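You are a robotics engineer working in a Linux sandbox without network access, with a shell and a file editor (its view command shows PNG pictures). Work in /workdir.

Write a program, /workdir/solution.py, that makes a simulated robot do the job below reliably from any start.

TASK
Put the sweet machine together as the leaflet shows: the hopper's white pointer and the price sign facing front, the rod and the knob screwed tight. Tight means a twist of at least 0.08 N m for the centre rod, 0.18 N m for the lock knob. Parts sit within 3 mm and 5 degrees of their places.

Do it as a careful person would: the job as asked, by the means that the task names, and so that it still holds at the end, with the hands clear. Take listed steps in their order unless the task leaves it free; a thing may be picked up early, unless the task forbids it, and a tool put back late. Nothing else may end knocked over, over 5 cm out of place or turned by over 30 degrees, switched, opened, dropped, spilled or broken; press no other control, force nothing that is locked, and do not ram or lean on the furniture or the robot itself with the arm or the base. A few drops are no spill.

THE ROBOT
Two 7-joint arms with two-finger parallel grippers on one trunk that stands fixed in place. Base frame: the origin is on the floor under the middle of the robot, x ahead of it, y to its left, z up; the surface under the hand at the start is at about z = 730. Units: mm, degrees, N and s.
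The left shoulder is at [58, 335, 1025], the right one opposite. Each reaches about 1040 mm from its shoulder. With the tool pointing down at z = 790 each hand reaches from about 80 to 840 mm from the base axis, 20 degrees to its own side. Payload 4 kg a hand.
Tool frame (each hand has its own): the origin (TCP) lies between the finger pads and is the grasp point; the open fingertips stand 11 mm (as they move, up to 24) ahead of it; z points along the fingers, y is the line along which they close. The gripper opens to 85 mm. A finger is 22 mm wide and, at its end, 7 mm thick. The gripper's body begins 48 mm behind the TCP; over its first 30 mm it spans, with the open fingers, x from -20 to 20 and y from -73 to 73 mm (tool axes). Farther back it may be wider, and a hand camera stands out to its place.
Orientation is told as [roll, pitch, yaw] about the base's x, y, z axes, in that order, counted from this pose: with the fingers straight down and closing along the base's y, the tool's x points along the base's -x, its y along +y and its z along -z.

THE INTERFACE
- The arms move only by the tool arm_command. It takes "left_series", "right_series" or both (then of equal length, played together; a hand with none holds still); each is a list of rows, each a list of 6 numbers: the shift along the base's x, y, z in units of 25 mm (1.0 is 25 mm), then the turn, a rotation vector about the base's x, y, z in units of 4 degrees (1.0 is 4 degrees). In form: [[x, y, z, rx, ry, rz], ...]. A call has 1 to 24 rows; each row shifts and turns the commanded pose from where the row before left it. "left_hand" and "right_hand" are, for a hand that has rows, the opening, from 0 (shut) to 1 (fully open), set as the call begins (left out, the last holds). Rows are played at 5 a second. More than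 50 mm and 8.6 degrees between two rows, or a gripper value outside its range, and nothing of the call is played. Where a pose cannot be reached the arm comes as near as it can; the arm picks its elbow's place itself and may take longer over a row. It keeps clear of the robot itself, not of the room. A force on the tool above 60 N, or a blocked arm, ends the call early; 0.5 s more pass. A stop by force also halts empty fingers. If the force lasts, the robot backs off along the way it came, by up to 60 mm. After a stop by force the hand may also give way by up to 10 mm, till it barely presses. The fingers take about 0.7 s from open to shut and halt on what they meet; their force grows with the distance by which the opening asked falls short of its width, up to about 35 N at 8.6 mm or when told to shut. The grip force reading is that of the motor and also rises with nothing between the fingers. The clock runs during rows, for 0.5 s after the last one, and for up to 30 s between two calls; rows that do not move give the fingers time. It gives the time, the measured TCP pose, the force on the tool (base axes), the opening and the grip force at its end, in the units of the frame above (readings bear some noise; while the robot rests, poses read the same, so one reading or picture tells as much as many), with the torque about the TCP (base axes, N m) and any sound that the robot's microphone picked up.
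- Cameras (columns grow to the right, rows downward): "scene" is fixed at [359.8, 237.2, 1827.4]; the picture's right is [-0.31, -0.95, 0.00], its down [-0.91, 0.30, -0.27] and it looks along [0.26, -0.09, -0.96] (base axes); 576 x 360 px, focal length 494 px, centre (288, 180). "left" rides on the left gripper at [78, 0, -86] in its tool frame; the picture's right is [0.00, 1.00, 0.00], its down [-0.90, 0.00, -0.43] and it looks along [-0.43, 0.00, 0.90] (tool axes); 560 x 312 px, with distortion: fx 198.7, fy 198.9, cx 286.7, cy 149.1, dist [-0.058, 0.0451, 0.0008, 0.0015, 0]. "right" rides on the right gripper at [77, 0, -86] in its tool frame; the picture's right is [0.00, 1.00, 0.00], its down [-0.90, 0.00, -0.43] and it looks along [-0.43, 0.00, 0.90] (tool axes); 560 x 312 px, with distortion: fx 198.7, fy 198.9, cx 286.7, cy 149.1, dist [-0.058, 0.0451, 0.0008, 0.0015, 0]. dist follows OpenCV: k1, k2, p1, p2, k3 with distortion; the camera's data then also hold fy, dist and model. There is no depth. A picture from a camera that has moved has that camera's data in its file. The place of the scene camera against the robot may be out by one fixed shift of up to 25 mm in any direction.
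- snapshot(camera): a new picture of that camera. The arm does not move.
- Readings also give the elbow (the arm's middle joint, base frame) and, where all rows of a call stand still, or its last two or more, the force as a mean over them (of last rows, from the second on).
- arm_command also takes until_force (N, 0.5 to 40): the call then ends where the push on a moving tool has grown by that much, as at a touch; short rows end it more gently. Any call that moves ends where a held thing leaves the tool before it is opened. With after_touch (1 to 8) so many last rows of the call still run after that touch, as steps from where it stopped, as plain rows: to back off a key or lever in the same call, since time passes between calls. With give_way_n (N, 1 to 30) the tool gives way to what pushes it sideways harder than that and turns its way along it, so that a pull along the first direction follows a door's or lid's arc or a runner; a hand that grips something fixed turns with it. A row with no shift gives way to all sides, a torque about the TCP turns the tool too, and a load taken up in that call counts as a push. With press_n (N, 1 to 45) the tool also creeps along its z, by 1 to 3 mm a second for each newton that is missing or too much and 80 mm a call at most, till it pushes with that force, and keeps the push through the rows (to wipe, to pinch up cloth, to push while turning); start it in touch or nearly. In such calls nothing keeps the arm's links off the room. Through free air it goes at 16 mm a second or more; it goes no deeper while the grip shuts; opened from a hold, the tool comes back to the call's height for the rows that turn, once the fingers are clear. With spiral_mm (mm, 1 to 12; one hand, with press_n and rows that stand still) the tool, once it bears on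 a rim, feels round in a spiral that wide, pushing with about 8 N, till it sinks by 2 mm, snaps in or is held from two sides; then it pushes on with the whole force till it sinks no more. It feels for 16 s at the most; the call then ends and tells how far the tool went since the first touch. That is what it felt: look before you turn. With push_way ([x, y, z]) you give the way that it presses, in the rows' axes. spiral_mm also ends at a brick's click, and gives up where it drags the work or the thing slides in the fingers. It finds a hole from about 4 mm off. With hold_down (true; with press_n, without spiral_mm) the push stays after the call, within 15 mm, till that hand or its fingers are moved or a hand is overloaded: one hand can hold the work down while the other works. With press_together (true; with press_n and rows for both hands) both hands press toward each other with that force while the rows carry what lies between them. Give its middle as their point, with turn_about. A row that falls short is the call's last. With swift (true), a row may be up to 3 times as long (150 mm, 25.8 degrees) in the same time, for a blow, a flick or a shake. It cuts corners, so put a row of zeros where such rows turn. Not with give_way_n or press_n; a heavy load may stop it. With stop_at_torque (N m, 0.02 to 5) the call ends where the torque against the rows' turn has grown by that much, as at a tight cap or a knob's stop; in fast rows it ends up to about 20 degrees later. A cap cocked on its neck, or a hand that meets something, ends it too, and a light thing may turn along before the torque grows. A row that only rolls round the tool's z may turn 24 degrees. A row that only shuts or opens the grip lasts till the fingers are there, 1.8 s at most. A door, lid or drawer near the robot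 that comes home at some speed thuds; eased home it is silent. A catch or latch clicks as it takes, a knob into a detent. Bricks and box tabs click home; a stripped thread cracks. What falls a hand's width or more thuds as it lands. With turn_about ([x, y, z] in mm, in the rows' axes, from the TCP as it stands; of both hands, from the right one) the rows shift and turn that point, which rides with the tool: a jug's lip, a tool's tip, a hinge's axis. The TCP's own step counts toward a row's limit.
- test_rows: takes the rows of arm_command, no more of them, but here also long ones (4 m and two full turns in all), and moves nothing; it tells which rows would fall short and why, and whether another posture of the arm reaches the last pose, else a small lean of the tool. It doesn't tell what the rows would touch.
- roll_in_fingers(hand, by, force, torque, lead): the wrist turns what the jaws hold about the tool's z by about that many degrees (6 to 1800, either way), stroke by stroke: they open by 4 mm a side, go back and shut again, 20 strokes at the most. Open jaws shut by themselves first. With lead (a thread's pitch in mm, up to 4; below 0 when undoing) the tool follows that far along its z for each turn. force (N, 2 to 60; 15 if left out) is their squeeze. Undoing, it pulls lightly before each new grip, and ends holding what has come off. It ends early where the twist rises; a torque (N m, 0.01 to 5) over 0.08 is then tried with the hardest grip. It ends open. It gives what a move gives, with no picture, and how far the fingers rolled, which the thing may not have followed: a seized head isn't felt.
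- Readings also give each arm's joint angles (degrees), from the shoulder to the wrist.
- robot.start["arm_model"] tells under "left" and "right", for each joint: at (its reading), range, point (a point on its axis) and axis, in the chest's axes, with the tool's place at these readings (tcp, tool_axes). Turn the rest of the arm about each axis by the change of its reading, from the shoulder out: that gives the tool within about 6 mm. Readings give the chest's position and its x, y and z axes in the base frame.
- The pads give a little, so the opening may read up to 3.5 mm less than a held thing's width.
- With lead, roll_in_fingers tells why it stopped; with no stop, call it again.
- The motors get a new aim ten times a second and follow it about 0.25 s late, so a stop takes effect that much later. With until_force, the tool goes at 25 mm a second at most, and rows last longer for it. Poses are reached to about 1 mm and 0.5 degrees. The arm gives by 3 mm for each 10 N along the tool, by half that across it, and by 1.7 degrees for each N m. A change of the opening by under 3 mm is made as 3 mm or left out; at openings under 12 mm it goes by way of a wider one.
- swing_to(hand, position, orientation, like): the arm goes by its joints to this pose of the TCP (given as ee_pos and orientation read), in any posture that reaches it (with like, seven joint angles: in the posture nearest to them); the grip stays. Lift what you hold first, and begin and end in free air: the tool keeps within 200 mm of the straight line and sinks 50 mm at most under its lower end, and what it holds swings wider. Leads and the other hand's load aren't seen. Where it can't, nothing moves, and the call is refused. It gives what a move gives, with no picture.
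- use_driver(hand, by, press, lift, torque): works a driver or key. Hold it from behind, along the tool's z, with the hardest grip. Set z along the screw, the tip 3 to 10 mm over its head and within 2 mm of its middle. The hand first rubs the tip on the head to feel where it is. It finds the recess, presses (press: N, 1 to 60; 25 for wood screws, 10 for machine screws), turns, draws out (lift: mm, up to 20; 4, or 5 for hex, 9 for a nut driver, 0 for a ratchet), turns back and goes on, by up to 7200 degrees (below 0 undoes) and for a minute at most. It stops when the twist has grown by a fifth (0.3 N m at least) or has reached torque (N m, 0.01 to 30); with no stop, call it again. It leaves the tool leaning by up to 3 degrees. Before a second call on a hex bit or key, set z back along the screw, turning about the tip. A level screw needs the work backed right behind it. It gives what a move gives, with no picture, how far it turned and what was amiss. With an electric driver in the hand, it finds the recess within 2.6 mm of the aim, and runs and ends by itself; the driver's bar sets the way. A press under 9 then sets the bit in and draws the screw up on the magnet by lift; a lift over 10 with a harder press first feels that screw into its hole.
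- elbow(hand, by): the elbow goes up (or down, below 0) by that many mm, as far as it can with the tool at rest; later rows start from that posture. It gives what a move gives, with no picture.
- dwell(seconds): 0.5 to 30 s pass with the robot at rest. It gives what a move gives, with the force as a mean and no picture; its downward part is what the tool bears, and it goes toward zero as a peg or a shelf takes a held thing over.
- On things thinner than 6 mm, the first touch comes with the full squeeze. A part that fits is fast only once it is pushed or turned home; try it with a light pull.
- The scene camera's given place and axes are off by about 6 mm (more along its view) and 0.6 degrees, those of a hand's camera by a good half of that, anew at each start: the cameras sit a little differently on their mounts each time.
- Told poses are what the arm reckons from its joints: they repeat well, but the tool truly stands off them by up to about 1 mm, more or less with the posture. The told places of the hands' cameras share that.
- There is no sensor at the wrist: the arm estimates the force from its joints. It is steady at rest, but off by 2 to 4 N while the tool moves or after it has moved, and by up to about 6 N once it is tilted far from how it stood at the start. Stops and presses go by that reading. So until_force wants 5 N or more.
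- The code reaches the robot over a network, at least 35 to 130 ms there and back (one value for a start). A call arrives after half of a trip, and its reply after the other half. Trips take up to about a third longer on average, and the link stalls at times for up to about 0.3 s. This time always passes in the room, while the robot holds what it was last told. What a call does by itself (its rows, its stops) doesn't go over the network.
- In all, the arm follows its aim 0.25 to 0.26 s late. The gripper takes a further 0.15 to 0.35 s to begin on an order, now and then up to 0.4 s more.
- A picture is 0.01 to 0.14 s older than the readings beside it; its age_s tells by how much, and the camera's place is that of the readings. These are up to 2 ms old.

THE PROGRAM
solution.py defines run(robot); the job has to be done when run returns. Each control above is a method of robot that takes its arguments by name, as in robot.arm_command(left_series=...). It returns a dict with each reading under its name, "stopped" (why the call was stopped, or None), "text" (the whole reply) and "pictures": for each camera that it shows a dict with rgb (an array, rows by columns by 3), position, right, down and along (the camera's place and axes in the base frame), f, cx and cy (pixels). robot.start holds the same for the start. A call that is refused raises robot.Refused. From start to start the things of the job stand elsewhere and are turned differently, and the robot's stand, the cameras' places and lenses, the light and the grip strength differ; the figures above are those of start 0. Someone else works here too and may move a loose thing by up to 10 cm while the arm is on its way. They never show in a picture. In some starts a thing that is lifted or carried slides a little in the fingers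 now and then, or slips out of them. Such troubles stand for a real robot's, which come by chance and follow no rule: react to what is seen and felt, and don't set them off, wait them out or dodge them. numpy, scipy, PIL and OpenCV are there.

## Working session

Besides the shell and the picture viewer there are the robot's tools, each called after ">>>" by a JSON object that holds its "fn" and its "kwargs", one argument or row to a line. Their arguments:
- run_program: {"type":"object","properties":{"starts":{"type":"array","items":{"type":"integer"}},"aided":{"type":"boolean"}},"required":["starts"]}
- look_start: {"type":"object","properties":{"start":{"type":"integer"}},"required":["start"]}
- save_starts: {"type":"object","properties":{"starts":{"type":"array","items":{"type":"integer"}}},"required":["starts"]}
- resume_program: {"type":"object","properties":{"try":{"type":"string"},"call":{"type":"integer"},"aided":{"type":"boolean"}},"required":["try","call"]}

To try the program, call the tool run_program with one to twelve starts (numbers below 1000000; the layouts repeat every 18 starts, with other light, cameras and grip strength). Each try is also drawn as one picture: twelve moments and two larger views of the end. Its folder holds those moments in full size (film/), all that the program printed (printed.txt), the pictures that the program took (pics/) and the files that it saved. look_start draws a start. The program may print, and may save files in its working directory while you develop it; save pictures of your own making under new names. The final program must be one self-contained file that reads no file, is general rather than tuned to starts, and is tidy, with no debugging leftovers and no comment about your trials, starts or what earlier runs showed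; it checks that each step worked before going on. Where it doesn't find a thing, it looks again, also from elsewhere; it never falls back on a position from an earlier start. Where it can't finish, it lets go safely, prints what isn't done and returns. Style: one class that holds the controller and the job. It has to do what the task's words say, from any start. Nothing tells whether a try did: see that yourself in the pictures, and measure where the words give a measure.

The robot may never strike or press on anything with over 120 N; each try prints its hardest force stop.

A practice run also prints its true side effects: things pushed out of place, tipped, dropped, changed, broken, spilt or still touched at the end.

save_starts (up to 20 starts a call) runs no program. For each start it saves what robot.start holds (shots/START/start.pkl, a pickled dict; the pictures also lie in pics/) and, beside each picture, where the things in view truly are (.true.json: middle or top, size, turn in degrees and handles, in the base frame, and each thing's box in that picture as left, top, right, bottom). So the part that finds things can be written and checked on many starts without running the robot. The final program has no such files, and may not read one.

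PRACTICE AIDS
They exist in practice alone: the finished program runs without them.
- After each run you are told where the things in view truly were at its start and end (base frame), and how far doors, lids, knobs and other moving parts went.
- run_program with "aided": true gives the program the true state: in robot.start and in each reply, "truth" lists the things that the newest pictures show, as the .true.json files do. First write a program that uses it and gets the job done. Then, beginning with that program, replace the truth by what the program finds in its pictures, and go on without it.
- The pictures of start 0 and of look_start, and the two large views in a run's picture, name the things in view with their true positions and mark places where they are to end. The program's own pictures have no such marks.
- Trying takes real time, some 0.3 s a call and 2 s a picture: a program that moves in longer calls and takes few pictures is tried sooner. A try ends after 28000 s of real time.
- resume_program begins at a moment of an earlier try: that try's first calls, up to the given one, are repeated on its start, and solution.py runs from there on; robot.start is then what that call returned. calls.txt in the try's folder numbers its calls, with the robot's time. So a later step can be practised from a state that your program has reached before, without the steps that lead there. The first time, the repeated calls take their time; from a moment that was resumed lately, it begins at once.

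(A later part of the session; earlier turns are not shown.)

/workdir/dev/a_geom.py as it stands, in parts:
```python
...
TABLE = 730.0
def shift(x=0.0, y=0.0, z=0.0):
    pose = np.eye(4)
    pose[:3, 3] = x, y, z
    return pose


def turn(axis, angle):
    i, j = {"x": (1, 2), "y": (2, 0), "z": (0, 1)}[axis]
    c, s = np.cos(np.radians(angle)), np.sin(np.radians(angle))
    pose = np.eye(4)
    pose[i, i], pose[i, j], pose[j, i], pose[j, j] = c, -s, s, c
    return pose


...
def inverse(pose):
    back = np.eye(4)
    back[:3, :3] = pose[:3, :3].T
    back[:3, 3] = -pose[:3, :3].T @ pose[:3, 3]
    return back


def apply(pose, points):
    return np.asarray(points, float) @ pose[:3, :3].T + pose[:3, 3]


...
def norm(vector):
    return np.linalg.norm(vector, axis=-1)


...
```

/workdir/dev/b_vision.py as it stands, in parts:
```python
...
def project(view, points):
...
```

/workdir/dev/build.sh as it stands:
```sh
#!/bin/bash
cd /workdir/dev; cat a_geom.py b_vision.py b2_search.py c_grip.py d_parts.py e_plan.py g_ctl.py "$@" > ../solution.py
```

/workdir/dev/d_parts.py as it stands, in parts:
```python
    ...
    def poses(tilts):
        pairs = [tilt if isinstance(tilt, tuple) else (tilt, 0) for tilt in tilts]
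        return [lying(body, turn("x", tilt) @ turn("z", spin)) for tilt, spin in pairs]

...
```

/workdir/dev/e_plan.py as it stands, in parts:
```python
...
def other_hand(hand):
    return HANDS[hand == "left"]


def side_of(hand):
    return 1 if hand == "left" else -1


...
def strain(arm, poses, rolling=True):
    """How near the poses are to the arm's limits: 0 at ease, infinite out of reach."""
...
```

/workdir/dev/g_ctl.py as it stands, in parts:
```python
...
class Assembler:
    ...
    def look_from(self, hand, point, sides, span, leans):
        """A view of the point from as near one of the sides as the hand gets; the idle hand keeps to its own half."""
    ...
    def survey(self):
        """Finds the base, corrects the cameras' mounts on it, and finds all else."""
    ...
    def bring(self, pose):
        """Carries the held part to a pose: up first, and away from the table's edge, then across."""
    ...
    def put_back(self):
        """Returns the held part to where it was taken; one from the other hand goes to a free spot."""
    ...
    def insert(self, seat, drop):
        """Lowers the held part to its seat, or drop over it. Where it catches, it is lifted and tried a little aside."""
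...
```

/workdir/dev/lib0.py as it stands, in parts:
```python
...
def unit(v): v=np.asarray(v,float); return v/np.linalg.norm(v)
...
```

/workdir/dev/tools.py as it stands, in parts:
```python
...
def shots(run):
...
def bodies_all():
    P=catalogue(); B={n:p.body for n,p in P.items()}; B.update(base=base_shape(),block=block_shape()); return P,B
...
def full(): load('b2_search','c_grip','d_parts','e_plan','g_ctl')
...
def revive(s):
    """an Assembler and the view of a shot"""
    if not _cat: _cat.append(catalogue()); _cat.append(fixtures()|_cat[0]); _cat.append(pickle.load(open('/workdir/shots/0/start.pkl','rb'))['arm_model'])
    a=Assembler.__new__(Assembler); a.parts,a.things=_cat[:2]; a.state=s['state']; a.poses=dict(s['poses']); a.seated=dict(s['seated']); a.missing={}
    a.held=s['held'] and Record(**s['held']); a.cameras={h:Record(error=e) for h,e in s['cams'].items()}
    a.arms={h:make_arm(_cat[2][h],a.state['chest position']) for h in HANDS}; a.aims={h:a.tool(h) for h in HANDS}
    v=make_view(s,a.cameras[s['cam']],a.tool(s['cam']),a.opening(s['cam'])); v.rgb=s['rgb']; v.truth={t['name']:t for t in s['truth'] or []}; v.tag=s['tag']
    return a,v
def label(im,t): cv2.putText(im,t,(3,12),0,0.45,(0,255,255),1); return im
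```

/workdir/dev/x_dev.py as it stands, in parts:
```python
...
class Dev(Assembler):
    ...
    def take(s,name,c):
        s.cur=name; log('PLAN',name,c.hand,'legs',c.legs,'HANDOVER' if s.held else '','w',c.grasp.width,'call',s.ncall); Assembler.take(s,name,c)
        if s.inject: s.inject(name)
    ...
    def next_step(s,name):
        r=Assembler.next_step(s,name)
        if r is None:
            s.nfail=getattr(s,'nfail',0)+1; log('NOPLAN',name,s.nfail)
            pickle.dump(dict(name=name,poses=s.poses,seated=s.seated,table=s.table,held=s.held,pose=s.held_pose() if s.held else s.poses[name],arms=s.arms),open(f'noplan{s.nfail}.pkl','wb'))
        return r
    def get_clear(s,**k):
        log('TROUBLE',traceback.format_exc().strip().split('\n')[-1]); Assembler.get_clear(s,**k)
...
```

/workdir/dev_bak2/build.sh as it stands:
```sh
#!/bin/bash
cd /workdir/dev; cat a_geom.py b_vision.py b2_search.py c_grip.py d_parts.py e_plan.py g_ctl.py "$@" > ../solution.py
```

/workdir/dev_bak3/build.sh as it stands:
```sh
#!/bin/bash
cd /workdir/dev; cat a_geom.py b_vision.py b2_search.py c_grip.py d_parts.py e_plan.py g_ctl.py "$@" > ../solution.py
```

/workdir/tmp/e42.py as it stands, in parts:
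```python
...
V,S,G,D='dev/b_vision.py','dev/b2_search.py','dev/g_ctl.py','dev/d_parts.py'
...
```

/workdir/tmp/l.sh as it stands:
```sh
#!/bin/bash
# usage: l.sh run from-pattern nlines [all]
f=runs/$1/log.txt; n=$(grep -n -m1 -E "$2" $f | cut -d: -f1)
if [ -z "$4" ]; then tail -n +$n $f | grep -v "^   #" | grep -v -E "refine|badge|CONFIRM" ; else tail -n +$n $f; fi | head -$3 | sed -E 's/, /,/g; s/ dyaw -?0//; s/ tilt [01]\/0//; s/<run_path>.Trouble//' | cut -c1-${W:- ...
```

```bash
cd /workdir; W=190 tmp/l.sh 025_start31 "PLAN hopper" 130 | grep -v -E "PIC|MACHINE" | head -85
```

```text
PLAN hopper left legs 1  w 5.4 call 333
  MEASURE hopper 0.62 step [0.8,0.2,-0.6,0.8,-0.2,-1.2] err [-0.4,0.1,0.3] tilt 1/1 | seen off [0.2,-0.7,78.0,0.5,1.0,0.8] TRUE off [0.2,-0.6,77.6] yaw 2 tilt 1
  LOWER hopper left 50.7 tried [-0.5,1.0,50.9,0.2,0.2,-0.2] F [-1.2,-0.2,-1.2]
  LOWER hopper left 6.5 tried [1.2,-0.7,6.6,0.2,-0.0,-0.1] F [-1.3,0.9,-0.4]
  MEASURE hopper 0.50 step [0.2,0.0,-0.2,-0.2,-0.1,-0.1] err [-0.2,0.5,-0.2] | seen off [1.2,0.2,10.1,-0.2,-0.1,-0.6] TRUE off [1.0,-0.1,9.6] yaw 1 tilt 0
  LOWER hopper left 6.5 tried [-0.0,0.0,6.7,0.2,0.2,0.2] F [-0.6,0.3,-0.9]
  LOWER hopper left 6.4 tried [0.4,-0.1,6.5,-0.1,0.2,0.1] F [-1.4,1.4,-0.4]
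  LOWER hopper left 7.1 tried [1.4,-0.4,7.3,0.2,0.2,0.2] F [-1.0,-2.8,-1.0]
  LOWER hopper left 6.7 tried [0.6,-0.3,6.7,0.0,-0.0,-0.1] F [-2.2,-1.9,-1.8]
  LOWER hopper left 6.6 tried [0.0,-0.5,6.8,0.1,0.2,0.3] F [-3.5,-2.3,-0.5]
  MEASURE hopper 0.67 step [0.2,-0.0,0.2,-0.0,-0.1,0.2] err [-0.4,-0.3,-1.1] | seen off [0.7,-0.0,8.2,-0.1,-0.0,-0.2] TRUE off [0.7,-1.5,8.6] yaw 2 tilt 0
  LOWER hopper left 7.4 tried [0.4,0.2,7.5,0.3,-0.0,0.4] F [-0.8,-0.7,-1.8]
  LOWER hopper left 6.8 tried [0.9,-0.2,6.8,0.1,0.1,0.5] F [-1.9,-2.7,-0.7]
  LOWER hopper left 7.2 tried [0.3,-0.1,7.4,0.5,0.1,-0.2] F [-0.9,-0.2,-1.3]
  LOWER hopper left 6.5 tried [0.4,-0.1,6.7,0.2,0.2,-0.2] F [-1.7,-2.9,-0.7]
  LOWER hopper left 6.4 tried [0.1,-0.4,6.6,0.1,0.3,-0.2] F [-1.0,0.1,-0.1]
  MEASURE hopper 0.49 step [-0.0,0.0,-0.2,0.1,0.2,-0.2] err [-0.2,-0.3,0.4] | seen off [0.7,-0.1,9.7,0.3,0.3,0.0] TRUE off [0.7,-1.5,8.6] yaw 2 tilt 0
  LOWER hopper left 7.1 tried [0.4,-0.4,6.9,-0.0,-0.2,0.0] F [-2.7,-1.5,-0.9]
  LOWER hopper left 7.1 tried [1.0,-0.0,7.2,0.1,0.2,0.4] F [-0.7,-0.5,-0.9]
  LOWER hopper left 7.1 tried [1.0,-0.3,7.1,0.1,-0.0,0.5] F [-3.0,-1.7,0.4]
  LOWER hopper left 6.6 tried [0.3,-0.4,6.9,0.1,0.4,-0.1] F [-1.5,0.3,0.7]
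  LOWER hopper left 7.0 tried [1.4,-0.3,7.1,0.1,0.0,-0.1] F [-2.8,-2.9,-1.1]
  MEASURE hopper 0.66 step [-0.4,-0.5,0.3,-0.1,0.1,0.0] err [0.4,0.1,-0.1] | seen off [1.4,-0.1,9.3,0.1,-0.3,-0.1] TRUE off [1.5,-1.0,8.6] yaw 2 tilt 0
  LOWER hopper left 7.7 tried [-0.1,-0.0,7.9,0.3,0.3,-0.2] F [-2.0,-0.5,-1.7]
  LOWER hopper left 6.9 tried [0.5,-0.2,6.8,0.1,-0.1,-0.0] F [-2.8,-2.0,0.0]
  LOWER hopper left 7.4 tried [-0.1,-0.3,7.6,0.2,0.3,-0.2] F [-0.8,-0.1,-1.3]
  LOWER hopper left 6.8 tried [0.6,-0.2,6.7,-0.1,-0.1,-0.1] F [-2.2,-2.4,-0.8]
  LOWER hopper left 6.8 tried [0.7,-0.4,7.2,0.3,0.5,0.4] F [-0.9,-0.9,-1.5]
  MEASURE hopper 0.49 step [0.2,0.4,-0.2,0.3,0.2,-0.1] err [-0.8,0.5,-0.1] tilt 1/1 | seen off [1.8,-0.1,11.2,0.6,0.5,0.3] TRUE off [0.7,-1.5,10.6] yaw 2 tilt 1
  LOWER hopper left 6.9 tried [0.7,-0.2,6.9,0.1,-0.0,-0.2] F [-1.7,-3.7,-0.8]
  LOWER hopper left 6.6 tried [0.2,-0.1,6.9,0.4,0.4,-0.1] F [-0.7,0.7,-0.4]
  LOWER hopper left 6.6 tried [0.2,-0.4,6.9,0.4,0.3,-0.1] F [-2.6,-1.4,-1.0]
  LOWER hopper left 6.4 tried [0.5,-0.3,6.7,0.1,0.6,-0.2] F [-0.3,1.2,-0.5]
  LOWER hopper left 6.8 tried [0.9,-0.4,6.9,0.3,0.1,-0.2] F [-2.1,-3.0,-1.5]
  MEASURE hopper 0.67 step [0.2,-0.4,0.1,-0.1,0.1,0.1] err [-0.5,0.1,-0.3] | seen off [1.4,-0.1,9.0,0.3,-0.2,-0.2] TRUE off [0.7,-1.5,8.6] yaw 2 tilt 0
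  LOWER hopper left 8.2 tried [0.2,0.1,8.5,0.3,0.3,-0.2] F [-0.6,0.0,-0.9]
TROUBLE : it does not go in
  REVIEW [-0.1,0.5,0.1,-0.0,-0.1,-0.3] err [-0.5,0.4,-0.2]
  LOWER hopper left -0.0 tried [154.4,-361.3,-88.2,0.2,-0.1,-138.6] F [-0.2,0.3,1.4]
  CAND hopper [(0.58,[658,268,750],0),(0.52,[661,255,750],0),(0.52,[661,255,750],0),(0.45,[666,263,750],0)]
DECIDE hopper True err [0.3,0.2,0.4]
PLAN hopper left legs 1  w 5.4 call 603
  MEASURE hopper 0.61 step [0.3,0.3,-0.1,0.7,-0.2,-0.4] err [-0.9,0.1,0.7] | seen off [0.4,-1.0,75.7,0.3,0.4,0.9] TRUE off [-0.2,-2.0,74.6] yaw 2 tilt 0
  LOWER hopper left 6.2 tried [0.2,0.5,6.4,0.5,0.0,-0.2] F [-0.4,0.6,0.2]
  LOWER hopper left 6.7 tried [0.1,0.3,6.7,0.1,-0.1,0.3] F [-2.2,2.1,-0.2]
  MEASURE hopper 0.48 step [0.1,-0.2,-0.1,-0.0,0.1,0.1] err [-0.3,-0.6,0.5] dyaw -1 | seen off [0.5,1.2,10.7,0.2,0.1,-0.5] TRUE off [0.2,-0.6,9.6] yaw 2 tilt 0
  LOWER hopper left 6.8 tried [0.5,0.1,7.0,0.2,0.1,-0.6] F [-3.9,2.1,-0.9]
  LOWER hopper left 8.2 tried [0.1,-0.1,8.0,-0.3,-0.2,0.0] F [-8.5,5.4,0.3]
  LOWER hopper left 8.6 tried [0.3,1.1,8.8,0.1,0.2,0.5] F [-2.8,2.1,-1.8]
  LOWER hopper left 9.5 tried [-0.1,0.6,9.5,0.1,-0.1,-0.7] F [-4.3,3.2,-0.4]
  LOWER hopper left 7.0 tried [0.1,0.5,7.2,0.2,0.1,0.6] F [-0.6,0.9,-0.7]
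  MEASURE hopper 0.66 step [-0.0,-0.1,0.4,-0.3,0.2,0.0] err [-0.9,-0.1,-0.9] | seen off [-0.2,0.7,9.6,-0.0,-0.5,0.7] TRUE off [0.2,-0.6,9.6] yaw 2 tilt 0
  LOWER hopper left 7.2 tried [1.0,0.9,7.2,-0.1,0.2,0.3] F [-0.3,0.4,1.2]
  LOWER hopper left 6.7 tried [-0.3,0.5,6.7,0.0,0.0,-0.0] F [-0.6,0.1,-0.6]
  LOWER hopper left 6.8 tried [1.0,-0.0,6.6,-0.2,-0.2,0.4] F [0.5,0.3,-0.8]
  LOWER hopper left 7.0 tried [-0.0,0.1,7.1,0.1,0.1,1.1] F [0.3,0.6,0.4]
  LOWER hopper left 6.6 tried [-0.2,-0.4,6.7,0.1,0.1,-0.5] F [-2.5,-1.4,0.1]
  MEASURE hopper 0.47 step [-0.2,0.2,-0.4,0.3,0.1,0.0] err [-0.5,0.0,0.3] | seen off [0.7,-0.2,8.6,0.4,0.0,-0.7] TRUE off [0.7,-1.5,7.6] yaw 1 tilt 0
  LOWER hopper left 6.9 tried [0.7,1.0,6.9,-0.1,-0.1,-1.2] F [-0.9,0.2,-0.6]
  LOWER hopper left 7.5 tried [0.2,0.5,7.5,0.1,-0.1,0.5] F [-5.4,2.9,0.6]
  LOWER hopper left 7.2 tried [0.2,0.1,7.3,0.1,0.0,0.5] F [-8.1,4.4,1.5]
  LOWER hopper left 7.6 tried [0.1,-0.0,7.6,-0.0,-0.1,-0.2] F [-2.6,1.6,-1.2]
  LOWER hopper left 7.8 tried [-0.0,1.3,7.9,0.1,0.0,0.1] F [-5.6,3.4,-0.8]
  MEASURE hopper 0.68 step [-0.2,-0.4,0.5,-0.6,0.4,0.3] err [-0.2,-0.4,-0.5] tilt 1/1 | seen off [-0.5,0.5,9.0,-0.2,-0.8,0.4] TRUE off [0.5,-0.1,8.6] yaw 1 tilt 1
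  LOWER hopper left 7.9 tried [-0.5,0.5,7.9,0.2,-0.2,0.2] F [-5.3,2.2,-1.5]
  LOWER hopper left 8.3 tried [-0.5,0.1,8.3,-0.1,0.1,-1.4] F [-3.8,3.3,-1.7]
  LOWER hopper left 8.6 tried [-0.5,-0.4,8.4,-0.0,-0.3,0.6] F [-4.4,2.8,-1.6]
  LOWER hopper left 1.1 tried [0.5,0.1,0.9,-0.3,-0.1,-1.3] F [1.1,0.5,-0.8]
  MEASURE hopper 0.50 step [0.4,0.3,-0.1,0.5,0.1,-0.5] err [-0.9,0.2,-0.2] | seen off [0.6,0.4,1.4,0.2,0.2,-1.2] TRUE off [0.5,-0.1,0.6] yaw 0 tilt 0
  MEASURE hopper 0.57 step [0.4,-0.2,-0.0,0.6,0.1,-0.8] err [-0.4,0.8,-0.7] | seen off [0.5,-0.7,-0.7,0.6,0.1,-0.5] TRUE off [0.5,-0.1,-0.4] yaw 0 tilt 0
CHECK hopper True TRUE off [0.5,-0.1,-0.4] yaw 0 tilt 0
PLAN dosing wheel right legs 1  w 22 call 794
TROUBLE : it is not where it was
  CAND dosing wheel [(0.56,[471,-534,741],0),(0.56,[472,-534,741],0),(0.44,[471,-534,741],0),(0.44,[471,-534,741],0)]
DECIDE dosing wheel True err [-0.0,-0.7,0.0]
```

```bash
cd /workdir; for d in runs/02[345]*; do echo "== $d $(grep -c 'LOWER hopper' $d/log.txt) $(grep 'CHECK hopper' $d/log.txt | cut -c19-)"; [ $d != runs/025_start31 ] && grep "LOWER hopper" $d/log.txt | sed -E 's/, /,/g; s/  LOWER hopper//' | head -14; done
```

```text
== runs/023_start20 1 TRUE off [0.3, -0.4, -0.4] yaw 0 tilt 0
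 left -0.4 tried [-0.1,0.1,-0.6,0.4,-0.1,0.2] F [0.1,0.2,4.0]
== runs/023_start21 4 TRUE off [0.4, -1.5, -0.4] yaw 0 tilt 0
 left -0.6 tried [-392.3,-69.5,-89.1,0.0,0.2,78.7] F [-1.3,1.1,-0.1]
 left 48.9 tried [0.2,-0.9,48.8,-0.2,0.1,0.0] F [-2.4,0.1,-1.7]
 left 6.0 tried [-0.1,-0.9,5.9,-0.1,0.1,1.4] F [-1.1,1.7,1.5]
 left 0.3 tried [0.4,-0.8,0.3,0.1,-0.1,-0.1] F [0.0,0.2,4.2]
== runs/023_start22 0 
== runs/023_start23 0 
== runs/023_start24 30 TRUE off [-0.0, -0.1, -0.4] yaw 0 tilt 0
 left 51.1 tried [0.7,0.1,51.1,0.1,-0.2,0.3] F [-0.5,-0.5,0.0]
 left 50.3 tried [0.7,-0.8,50.4,-0.1,0.3,-1.1] F [-0.1,-0.2,-1.7]
 left 50.2 tried [0.5,-0.5,50.3,0.0,0.1,1.4] F [-0.2,-0.6,-1.1]
 left 50.4 tried [0.8,-0.1,50.5,0.1,0.1,-0.9] F [-0.7,-0.3,0.0]
 left 51.0 tried [0.8,0.9,51.1,0.2,0.0,1.7] F [-2.4,-1.3,0.4]
 left 50.6 tried [1.6,0.3,50.5,-0.3,0.2,-0.2] F [-1.4,-0.4,-0.6]
 left 50.9 tried [-0.5,0.5,51.0,0.3,-0.3,0.3] F [1.8,0.3,0.3]
 left 49.9 tried [0.3,0.2,50.0,0.1,0.2,-0.9] F [-0.7,-0.7,-3.0]
 left 6.7 tried [1.1,-0.5,6.8,-0.0,0.1,1.6] F [-1.0,0.4,-1.3]
 left 6.8 tried [1.0,-0.5,6.7,-0.2,0.1,3.0] F [0.8,0.1,-0.7]
 left 6.5 tried [1.1,-0.1,6.8,0.4,0.0,0.3] F [0.0,-0.7,-1.2]
 left 6.3 tried [0.4,-1.7,6.4,0.1,0.1,1.3] F [0.7,-1.4,-1.9]
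 left 6.5 tried [1.8,0.2,6.4,-0.2,-0.1,1.8] F [-0.3,0.5,0.1]
 left 6.4 tried [1.2,-1.0,6.4,-0.1,0.1,0.2] F [1.0,-0.8,-0.9]
== runs/023_start25 1 TRUE off [0.7, -0.5, -0.4] yaw 0 tilt 0
 left 0.3 tried [0.5,-0.1,0.2,-0.2,-0.1,-0.0] F [-0.6,1.9,1.5]
== runs/024_start22 2 TRUE off [0.4, -1.5, -0.4] yaw 0 tilt 0
 left 6.3 tried [0.1,-0.4,6.2,-0.2,0.2,0.1] F [0.1,-2.1,1.0]
 left -0.1 tried [0.1,-0.0,-0.1,0.3,-0.0,-0.5] F [0.4,-1.3,2.8]
== runs/024_start23 2 TRUE off [0.7, 0.0, -0.4] yaw 0 tilt 0
 left 5.0 tried [-0.0,-0.0,5.2,0.1,-0.3,-0.2] F [1.5,0.9,2.0]
 left 1.5 tried [-0.1,0.3,1.6,-0.1,-0.2,0.7] F [0.5,-1.6,1.8]
== runs/024_start26 0 
== runs/024_start27 4 TRUE off [0.8, -1.3, -0.4] yaw 0 tilt 0
 left 26.8 tried [-0.1,0.5,26.6,0.2,-0.5,-0.2] F [-0.9,-2.0,-1.8]
 left 7.3 tried [-0.2,-0.4,7.5,0.1,0.3,0.2] F [1.7,0.1,-2.6]
 left 7.2 tried [0.2,-0.4,7.0,-0.1,-0.2,-0.4] F [1.1,-0.4,-2.0]
 left 1.7 tried [-0.0,-0.6,1.8,-0.0,0.2,0.2] F [0.5,-0.4,-1.2]
== runs/024_start28 0 
== runs/024_start38 6 TRUE off [0.3, -1.4, -0.4] yaw 0 tilt 0
 left 5.8 tried [-0.2,-0.4,5.9,-0.0,0.1,0.2] F [-0.5,1.0,0.2]
 left 4.5 tried [0.6,0.1,4.7,0.2,0.1,-0.4] F [-1.0,1.5,1.1]
 left 5.8 tried [-0.3,-0.1,5.6,-0.2,-0.2,-0.5] F [-1.4,0.3,-0.4]
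 left 6.1 tried [0.2,0.1,6.1,-0.1,0.1,0.6] F [-1.1,0.0,1.1]
 left 5.5 tried [-0.4,-0.4,5.7,0.0,0.2,-0.9] F [-1.3,0.4,0.9]
 left 0.7 tried [-0.3,-1.0,0.7,-0.2,0.0,0.1] F [-1.0,-0.3,0.8]
== runs/025_start26 1 TRUE off [0.9, -0.3, -0.4] yaw 1 tilt 0
 left 0.9 tried [0.2,-0.1,0.8,-0.1,0.1,0.1] F [-1.0,2.0,2.1]
== runs/025_start28 2 TRUE off [2.0, 0.1, -0.4] yaw 0 tilt 0
 left 5.7 tried [0.0,0.2,5.6,-0.1,0.0,-0.0] F [-1.4,-1.4,0.3]
 left 0.6 tried [0.2,0.2,0.8,0.4,0.1,0.0] F [-1.0,-1.1,0.0]
== runs/025_start29 2 TRUE off [1.7, -0.5, -0.4] yaw 0 tilt 0
 left 3.0 tried [0.0,-0.2,3.3,-0.2,0.3,0.1] F [1.2,-0.4,-1.7]
 left -0.3 tried [0.1,-0.1,-0.1,-0.1,0.1,-0.8] F [1.3,1.1,2.7]
== runs/025_start30 1 TRUE off [1.9, -0.3, -0.4] yaw 0 tilt 0
 left 2.1 tried [-0.3,-0.3,2.6,0.2,0.6,0.0] F [-3.9,-0.8,-0.1]
== runs/025_start31 50 TRUE off [0.5, -0.1, -0.4] yaw 0 tilt 0
== runs/025_start32 12 TRUE off [0.7, -0.5, -0.4] yaw 0 tilt 0
 left 5.6 tried [0.2,0.0,5.4,-0.2,-0.2,0.0] F [-3.9,-0.2,1.6]
 left 5.3 tried [0.1,0.1,5.5,-0.0,0.2,0.1] F [-2.2,-0.3,0.1]
 left 3.5 tried [-0.0,0.1,3.8,0.2,0.4,-0.6] F [-1.5,-0.4,1.6]
 left 6.2 tried [0.6,-0.8,6.4,0.3,0.2,-0.1] F [-0.9,-1.0,1.0]
 left 4.5 tried [-0.5,-1.5,4.5,-0.0,-0.1,0.7] F [-2.1,1.4,1.3]
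 left 4.6 tried [-0.8,-1.0,4.7,-0.1,0.1,0.3] F [-2.7,3.3,0.3]
 left 5.0 tried [0.0,-0.8,5.1,-0.3,0.1,1.4] F [-1.8,0.4,0.8]
 left 0.8 tried [-21.1,-423.4,-88.4,-0.1,-0.1,-74.4] F [-1.8,0.1,1.4]
 left 4.1 tried [-0.2,-0.3,4.3,-0.1,0.3,0.2] F [-1.7,0.0,0.4]
 left 4.4 tried [0.3,0.3,4.6,-0.1,0.3,-0.3] F [-4.4,-0.8,2.5]
 left 5.4 tried [-0.4,0.1,5.3,0.1,-0.2,-0.5] F [-3.6,0.7,2.2]
 left 0.3 tried [0.3,-0.2,0.4,0.2,-0.0,-0.0] F [-1.2,-0.8,2.0]
```

```bash
cd /workdir; export OMP_NUM_THREADS=1; cat tmp/cb.py tmp/ov2.py; grep PIC runs/025_start31/log.txt | grep -i hopper | head -30; grep -l "found hopper.*/180" runs/*/printed.txt
```

```text
import sys; sys.path.insert(0,'dev'); import tools; tools.full(); from tools import *
P,B=bodies_all(); ims=[]; S=shots(sys.argv[1])
for i in eval(sys.argv[2]):
    a,v=revive(S[i]); ims.append(label(np.ascontiguousarray(np.uint8(255*(v.rgb[:,:,::-1]/255)**0.75)),f"{i} {v.tag[:30]}"))
while len(ims)%2: ims.append(ims[0]*0)
cv2.imwrite('tmp/o.png',np.vstack([np.hstack(ims[k:k+2]) for k in range(0,len(ims),2)]))
"""crops round a part: usage ov2.py RUN "(ids)" name"""
import sys; sys.path.insert(0,'dev'); import tools; tools.full(); from tools import *
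P,B=bodies_all(); ims=[]; name=sys.argv[-1]
for run,ids in zip(sys.argv[1:-1:2],sys.argv[2:-1:2]):
  S=shots(run)
  for i in eval(ids):
    a,v=revive(S[i]); T={}
    for s in S[:i+1]: T.update({t['name']:t for t in s['truth'] or []})
    c=np.array(T[name]['centre'],float); p=project(v,c); r=int(v.focal[0]*50/norm(c-v.told[:3,3]))+2
    im=cv2.getRectSubPix(np.uint8(255*(v.rgb[:,:,::-1]/255)**0.9),(2*r,2*r),tuple(map(float,p)))
    ims.append(label(cv2.resize(im,(280,280),interpolation=cv2.INTER_CUBIC),f"{run[-2:]}:{i} t{T[name]['tilt']}"))
while len(ims)%4: ims.append(ims[0]*0)
cv2.imwrite('tmp/o.png',np.vstack([np.hstack(ims[k:k+4]) for k in range(0,len(ims),4)]))
  PIC 70 left take<<module> hopper
  PIC 71 left take<<module> hopper
  PIC 72 left look_aside<measure_held<insert<put_in hopper
  PIC 73 left measure_held<insert<put_in hopper
  PIC 74 left measure_held<insert<put_in hopper
  PIC 75 left measure_held<insert<put_in hopper
  PIC 76 right look_from<measure_held<insert<put_in hopper
  PIC 77 left measure_held<insert<put_in hopper
  PIC 78 left measure_held<insert<put_in hopper
  PIC 79 right look_from<measure_held<insert<put_in hopper
  PIC 80 left measure_held<insert<put_in hopper
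  PIC 81 left measure_held<insert<put_in hopper
  PIC 82 right look_from<measure_held<insert<put_in hopper
  PIC 83 left review_grip<put_down<put_back<get_clear hopper
  PIC 84 left look_round<relocate<next_step hopper
  PIC 85 left look_round<relocate<next_step hopper
  PIC 86 left look_round<relocate<next_step hopper
  PIC 87 left take<<module> hopper
  PIC 88 left take<<module> hopper
  PIC 89 left look_aside<measure_held<insert<put_in hopper
  PIC 90 left measure_held<insert<put_in hopper
  PIC 91 left measure_held<insert<put_in hopper
  PIC 92 left measure_held<insert<put_in hopper
  PIC 93 right look_from<measure_held<insert<put_in hopper
  PIC 94 left measure_held<insert<put_in hopper
  PIC 95 left measure_held<insert<put_in hopper
  PIC 96 right look_from<measure_held<insert<put_in hopper
  PIC 97 left measure_held<insert<put_in hopper
  PIC 98 left check<put_in hopper
  PIC 99 left look_from<check<put_in hopper
```

```bash
cd /workdir; export OMP_NUM_THREADS=1; grep PIC runs/025_start31/log.txt | sed -n 13,22p; cat > tmp/big.py <<'E'
"""big crops round a base-frame point: big.py RUN ids x y z radius"""
import sys; sys.path.insert(0,'dev'); import tools; tools.full(); from tools import *
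P,B=bodies_all(); ims=[]; S=shots(sys.argv[1]); pt=[float(x) for x in sys.argv[3:6]]; R=float(sys.argv[6])
base=S[-1]['poses']['base']
for i in eval(sys.argv[2]):
    a,v=revive(S[i]); c=apply(S[i]['poses'].get('base',base),pt); p=project(v,c); r=int(v.focal[0]*R/norm(c-v.told[:3,3]))+2
    im=cv2.getRectSubPix(np.uint8(255*(v.rgb[:,:,::-1]/255)**0.7),(2*r,2*r),tuple(map(float,p)))
    ims.append(label(cv2.resize(im,(380,380),interpolation=cv2.INTER_CUBIC),f"{i}"))
while len(ims)%3: ims.append(ims[0]*0)
cv2.imwrite('tmp/o.png',np.vstack([np.hstack(ims[k:k+3]) for k in range(0,len(ims),3)]))
E
python tmp/big.py 025_start31 "(13,15,17,76,79,73)" 0 0 90 75
```

```text
  PIC 12 right look_round<calibrate<survey 
  PIC 13 right look_round<calibrate<survey 
  PIC 14 right look_round<calibrate<survey 
  PIC 15 right look_round<calibrate<survey 
  PIC 16 left look_round<calibrate<survey 
  PIC 17 left look_round<calibrate<survey 
  PIC 18 left look_round<calibrate<survey 
  PIC 19 left look_round<calibrate<survey 
  PIC 20 right look_round<decide<survey coin plate
  PIC 21 right look_round<decide<survey coin plate
```

View /workdir/tmp/o.png

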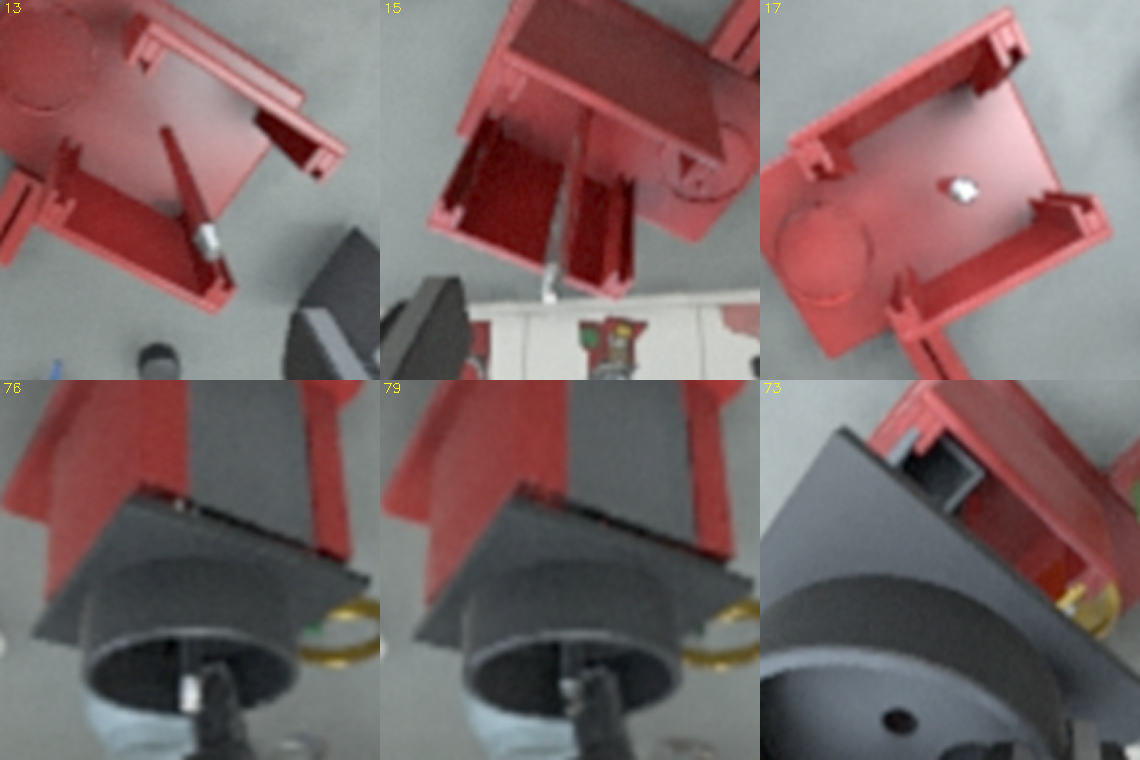

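```bash
cd /workdir; export OMP_NUM_THREADS=1; ls runs | tr '\n' ' '; echo; grep -H "hopper" runs/*/printed.txt | cut -c1-150 | head -40; cat dev/x_drop.py
```

```text
002_start1 003_start15 004_start12 005_start11 006_start4 007_start2 008_start7 009_start1 010_start1 011_start1 012_start1 013_start1 014_start1 015_start0 015_start13 015_start16 015_start3 015_start5 015_start9 016_start0 016_start11 016_start13 016_start16 016_start17 016_start2 016_start3 016_start4 016_start5 016_start7 016_start8 016_start9 017_start0 017_start2 017_start4 017_start9 018_start0 018_start1 018_start2 018_start3 018_start5 018_start9 019_start1 019_start3 019_start5 019_start9 020_start4 020_start7 021_start10000 021_start11009 021_start11014 021_start12001 021_start12008 021_start13010 022_start0 022_start1 023_start20 023_start21 023_start22 023_start23 023_start24 023_start25 024_start22 024_start23 024_start26 024_start27 024_start28 024_start38 025_start26 025_start28 025_start29 025_start30 025_start31 025_start32 
runs/016_start11/printed.txt:slid hopper [-0.4  0.8  1.9]
runs/016_start4/printed.txt:slid hopper [-0.4 -1.4  1.5]
runs/016_start8/printed.txt:TROUBLE hopper stuck 281
runs/017_start9/printed.txt:Stopped: the price sign is not found. Not mounted: price sign, coin plate, hopper, dosing wheel, stirrer, large ring, cent
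runs/018_start1/printed.txt:Stopped: there is no way to take the coin box. Not mounted: coin box, chute plate, price sign, coin plate, hopper, dosing 
runs/018_start3/printed.txt:Stopped: the coin plate is not found. Not mounted: coin plate, hopper, dosing wheel, stirrer, large ring, centre rod, glob
runs/018_start5/printed.txt:pecks {'coin pl': 45, 'hopper': 4} pics 200 cpu 80
runs/018_start9/printed.txt:Stopped: there is no way to take the price sign. Not mounted: price sign, coin plate, hopper, dosing wheel, stirrer, large
runs/019_start3/printed.txt:Stopped: the coin box cannot be mounted. Not mounted: coin box, chute plate, price sign, coin plate, hopper, dosing wheel,
runs/019_start5/printed.txt:pecks {'hopper': 7} pics 361 cpu 118
runs/020_start4/printed.txt:hopper: DROP; trying again
runs/020_start4/printed.txt:  found hopper 693 444 750 err [-1.2, -0.3, 0.2] dyaw 0 tilt 0/0
runs/020_start7/printed.txt:hopper: DROP; trying again
runs/020_start7/printed.txt:  found hopper 541 324 750 err [1.0, 0.8, 0.1] dyaw 0 tilt 0/0
runs/021_start11009/printed.txt:FAILED hopper list index out of range
runs/021_start11014/printed.txt:FAILED hopper list index out of range
runs/021_start12001/printed.txt:hopper: it slipped from the fingers; trying again
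runs/021_start12001/printed.txt:  found hopper 657 244 750 err [1.4, -0.8, 0.2] dyaw -0 tilt 0/0
runs/021_start12001/printed.txt:pecks {'hopper': 4, 'globe': 3} pics 139 cpu 147
runs/023_start21/printed.txt:pecks {'coin bo': 4, 'coin pl': 6, 'hopper': 4, 'stirrer': 3, 'globe': 4, 'domed l': 3} pics 179 cpu 118
runs/023_start22/printed.txt:Stopped: the base is not found. Not mounted: catch dish, coin box, chute plate, price sign, coin plate, hopper, dosing wh
runs/023_start23/printed.txt:Stopped: the price sign is not found. Not mounted: price sign, coin plate, hopper, dosing wheel, stirrer, large ring, cen
runs/023_start24/printed.txt:hopper: it does not go in; trying again
runs/023_start24/printed.txt:  found hopper 725 346 750 err [-0.0, 0.5, 0.4] dyaw -0 tilt 0/0
runs/023_start24/printed.txt:pecks {'coin pl': 3, 'hopper': 30, 'lock kn': 3} pics 166 cpu 121
runs/024_start26/printed.txt:Stopped: the price sign is not found. Not mounted: price sign, coin plate, hopper, dosing wheel, stirrer, large ring, cen
runs/024_start27/printed.txt:pecks {'price s': 3, 'coin pl': 3, 'hopper': 4, 'centre ': 5, 'globe': 3, 'small r': 9} pics 221 cpu 194
runs/024_start28/printed.txt:Stopped: the price sign is not found. Not mounted: price sign, coin plate, hopper, dosing wheel, stirrer, large ring, cen
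runs/024_start38/printed.txt:pecks {'hopper': 6, 'centre ': 43, 'small r': 9, 'domed l': 5} pics 177 cpu 128
runs/025_start31/printed.txt:hopper: it does not go in; trying again
runs/025_start31/printed.txt:  found hopper 661 255 750 err [0.3, 0.2, 0.4] dyaw 0 tilt 0/0
runs/025_start31/printed.txt:pecks {'hopper': 50} pics 164 cpu 139
runs/025_start32/printed.txt:hopper: it is the other way round; trying again
runs/025_start32/printed.txt:hopper: it is the other way round; trying again
runs/025_start32/printed.txt:  found hopper 635 262 750 err [-0.2, 0.3, 0.5] dyaw 0 tilt 0/0
runs/025_start32/printed.txt:hopper: it is not where it was; trying again
runs/025_start32/printed.txt:  found hopper 613 189 750 err [-0.2, -0.3, 0.5] dyaw -0 tilt 0/0
runs/025_start32/printed.txt:pecks {'price s': 7, 'hopper': 12, 'domed l': 6} pics 194 cpu 180


class Enough(LookupError): pass
NAMES=list(catalogue())
SETS={0:(NAMES[:5],NAMES[:5]),1:(NAMES[5:10],NAMES[5:10]),2:(['hopper','large ring']+NAMES[9:],NAMES[10:]),
      3:(['price sign','centre rod','lock knob'],['price sign','centre rod','lock knob'])}
class Dropper(Dev):
    def __init__(s,robot):
        Dev.__init__(s,robot); n=s.start_no=int(os.getcwd().split('start')[-1]); s.rng=np.random.default_rng(n); s.dropped=set(); s.broken=False
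        s.todo,s.which=SETS[n//1000%10]; s.tilt=[(0,25),(70,120)][n//10000%10]; s.count=0
    def inject(s,name):
        if name in s.dropped or s.held.origin is None or name not in s.which: return
        s.dropped.add(name); h=s.held.hand; rng=s.rng
        for _ in range(200):
            up=rng.uniform(40,150); tilt=rng.uniform(*s.tilt); az=rng.uniform(0,360)
            t=shift(z=up)@s.aims[h]
            if s.tilt[0]>0: t[:2,3]=s.free_spots(name,t[:2,3])[rng.integers(3)]; t[2,3]=TABLE+rng.uniform(90,150)
            else: t[:2,3]+=unit(s.table.mean((0,1))-t[:2,3])*np.clip(70-s.inland(t[:2,3]),0,50)*up/200
            t[:3,:3]=(turn('z',az)@turn('x',tilt)@turn('z',-az)@t)[:3,:3]
            if strain(s.arms[h],t)<3 and room([(b,t@o) for b,o in s.load(h)]+[(LIMB,t@shift(z=-470))],s.obstacles(h),20)>=20: break
        else: return
        s.travel(h,t); s.rest(h); log('INJECT',name,round(up),round(tilt))
        w=s.held.width; s.grip(h,w+15); s.call('dwell',seconds=1); s.grip(h,max(w-14,0))
        raise Trouble('DROP')
    def put_in(s,step):
        if not s.broken: return Dev.put_in(s,step)
        s.held.origin=None; n=s.held.name; s.put_back(); s.poses[n]=s.missing.pop(n)
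    def get_clear(s,**k):
        s.count+=1; Dev.get_clear(s,**k)
        if s.count>5 and not k: raise Enough('too many troubles')
    def mount(s,name):
        if name not in s.todo: return
        s.count=0
        try: Dev.mount(s,name)
        except LookupError as e:
            print('FAILED',name,e); s.broken=name not in('catch dish','price sign','dosing wheel','stirrer','small ring','coin box','domed lid'); s.get_clear(keep=False); s.missing.pop(name,None)
    def recheck(s,name): pass
def run(robot):
    np.set_printoptions(suppress=True); cv2.setNumThreads(1)
    d=Dropper(robot); d.assemble(); print('pecks',{k[:7]:v for k,v in d.pecks.items() if v>2},'pics',d.npic,'cpu',round(time.process_time()))
```

```bash
cd /workdir; cat > dev/x_under.py <<'E'


def run(robot):
    np.set_printoptions(suppress=True); cv2.setNumThreads(1)
    s=Dev(robot); s.survey()
    for name in ('hopper','large ring','domed lid'):
      try:
        s.take(name,s.next_step(name)); h=s.held.hand; o=other_hand(h); body=s.parts[name].body
        best=None
        for spin in range(0,360,15):
            for yaw in (-30,0,30):
                pose=shift(520,0,TABLE+260)@turn('z',yaw)@turn('x',-80*side_of(h))@turn('z',spin)
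                c=strain(s.arms[h],pose@inverse(s.held.offset))
                if best is None or c<best[0]: best=c,pose
        pose=best[1]; s.bring(pose); pt=pose[:3,3]
        for dx in (0,0.8,-0.8):
            s.look_from(o,pt,[unit(-pose[:3,2]+[dx,0,0])],170,(-65,-55,-45))
        s.put_back()
      except Trouble as t: print(name,t); s.get_clear(keep=False)
      s.poses[name]=s.missing.pop(name,s.poses.get(name))
E
dev/build.sh x_dev.py x_under.py; python -c "import solution"
```

```text
(no output)
```

>>> {"fn": "run_program", "kwargs": {
  "starts": [31],
  "aided": true
}}

```text
start 31: the program ran to its end; ended at 422 s after 206 calls; force stops 0; side effects: none; picture: runs/026_start31/film.png
truly, at the start (base frame, mm): sweet machine base middle [605.0, -92.0, 805.0], turned 149.0 degrees; coin box middle [520.0, -250.0, 770.0], turned -26.0 degrees; catch dish middle [434.0, 196.0, 737.0], turned -103.0 degrees; chute plate middle [648.0, -337.0, 739.0], turned -117.0 degrees; coin plate middle [382.0, -152.0, 739.0], turned -88.0 degrees; price sign middle [537.0, -415.0, 768.0], turned -90.0 degrees; hopper middle [661.0, 256.0, 750.0], turned 12.0 degrees; dosing wheel middle [532.0, -511.0, 741.0], turned -2.0 degrees; stirrer middle [420.0, -55.0, 738.0], turned 78.0 degrees; large ring middle [501.0, 390.0, 738.0], turned -133.0 degrees; globe middle [640.0, 111.0, 777.0], turned -89.0 degrees; small ring middle [503.0, 88.0, 737.0], turned -82.0 degrees; domed lid middle [767.0, -424.0, 743.0], turned -135.0 degrees; centre rod middle [590.0, -415.0, 789.0], turned -90.0 degrees; lock knob middle [454.0, -131.0, 740.0], turned 76.0 degrees; parts block middle [517.0, -415.0, 743.0], turned -90.0 degrees
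truly, at the end (base frame, mm): sweet machine base middle [605.0, -92.0, 805.0], turned 149.0 degrees; coin box middle [520.0, -250.0, 770.0], turned -26.0 degrees; catch dish middle [434.0, 196.0, 737.0], turned -103.0 degrees; chute plate middle [648.0, -337.0, 739.0], turned -117.0 degrees; coin plate middle [382.0, -152.0, 739.0], turned -88.0 degrees; price sign middle [537.0, -415.0, 768.0], turned -90.0 degrees; hopper middle [661.0, 256.0, 750.0], turned 12.0 degrees; dosing wheel middle [532.0, -511.0, 741.0], turned -2.0 degrees; stirrer middle [420.0, -55.0, 738.0], turned 78.0 degrees; large ring middle [501.0, 391.0, 738.0], turned -133.0 degrees; globe middle [640.0, 111.0, 777.0], turned -89.0 degrees; small ring middle [503.0, 88.0, 737.0], turned -82.0 degrees; domed lid middle [767.0, -424.0, 743.0], turned -135.0 degrees; centre rod middle [590.0, -415.0, 789.0], turned -90.0 degrees; lock knob middle [454.0, -131.0, 740.0], turned 76.0 degrees; parts block middle [517.0, -415.0, 743.0], turned -90.0 degrees
```

```bash
cd /workdir; export OMP_NUM_THREADS=1; ids=$(grep "PIC.*look_from" runs/026_start31/log.txt | awk '{printf "%s,",$2}'); echo $ids; python tmp/cb.py 026_start31 "($ids)[:6]"
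```

```text
28,29,30,34,35,36,40,41,42,
```

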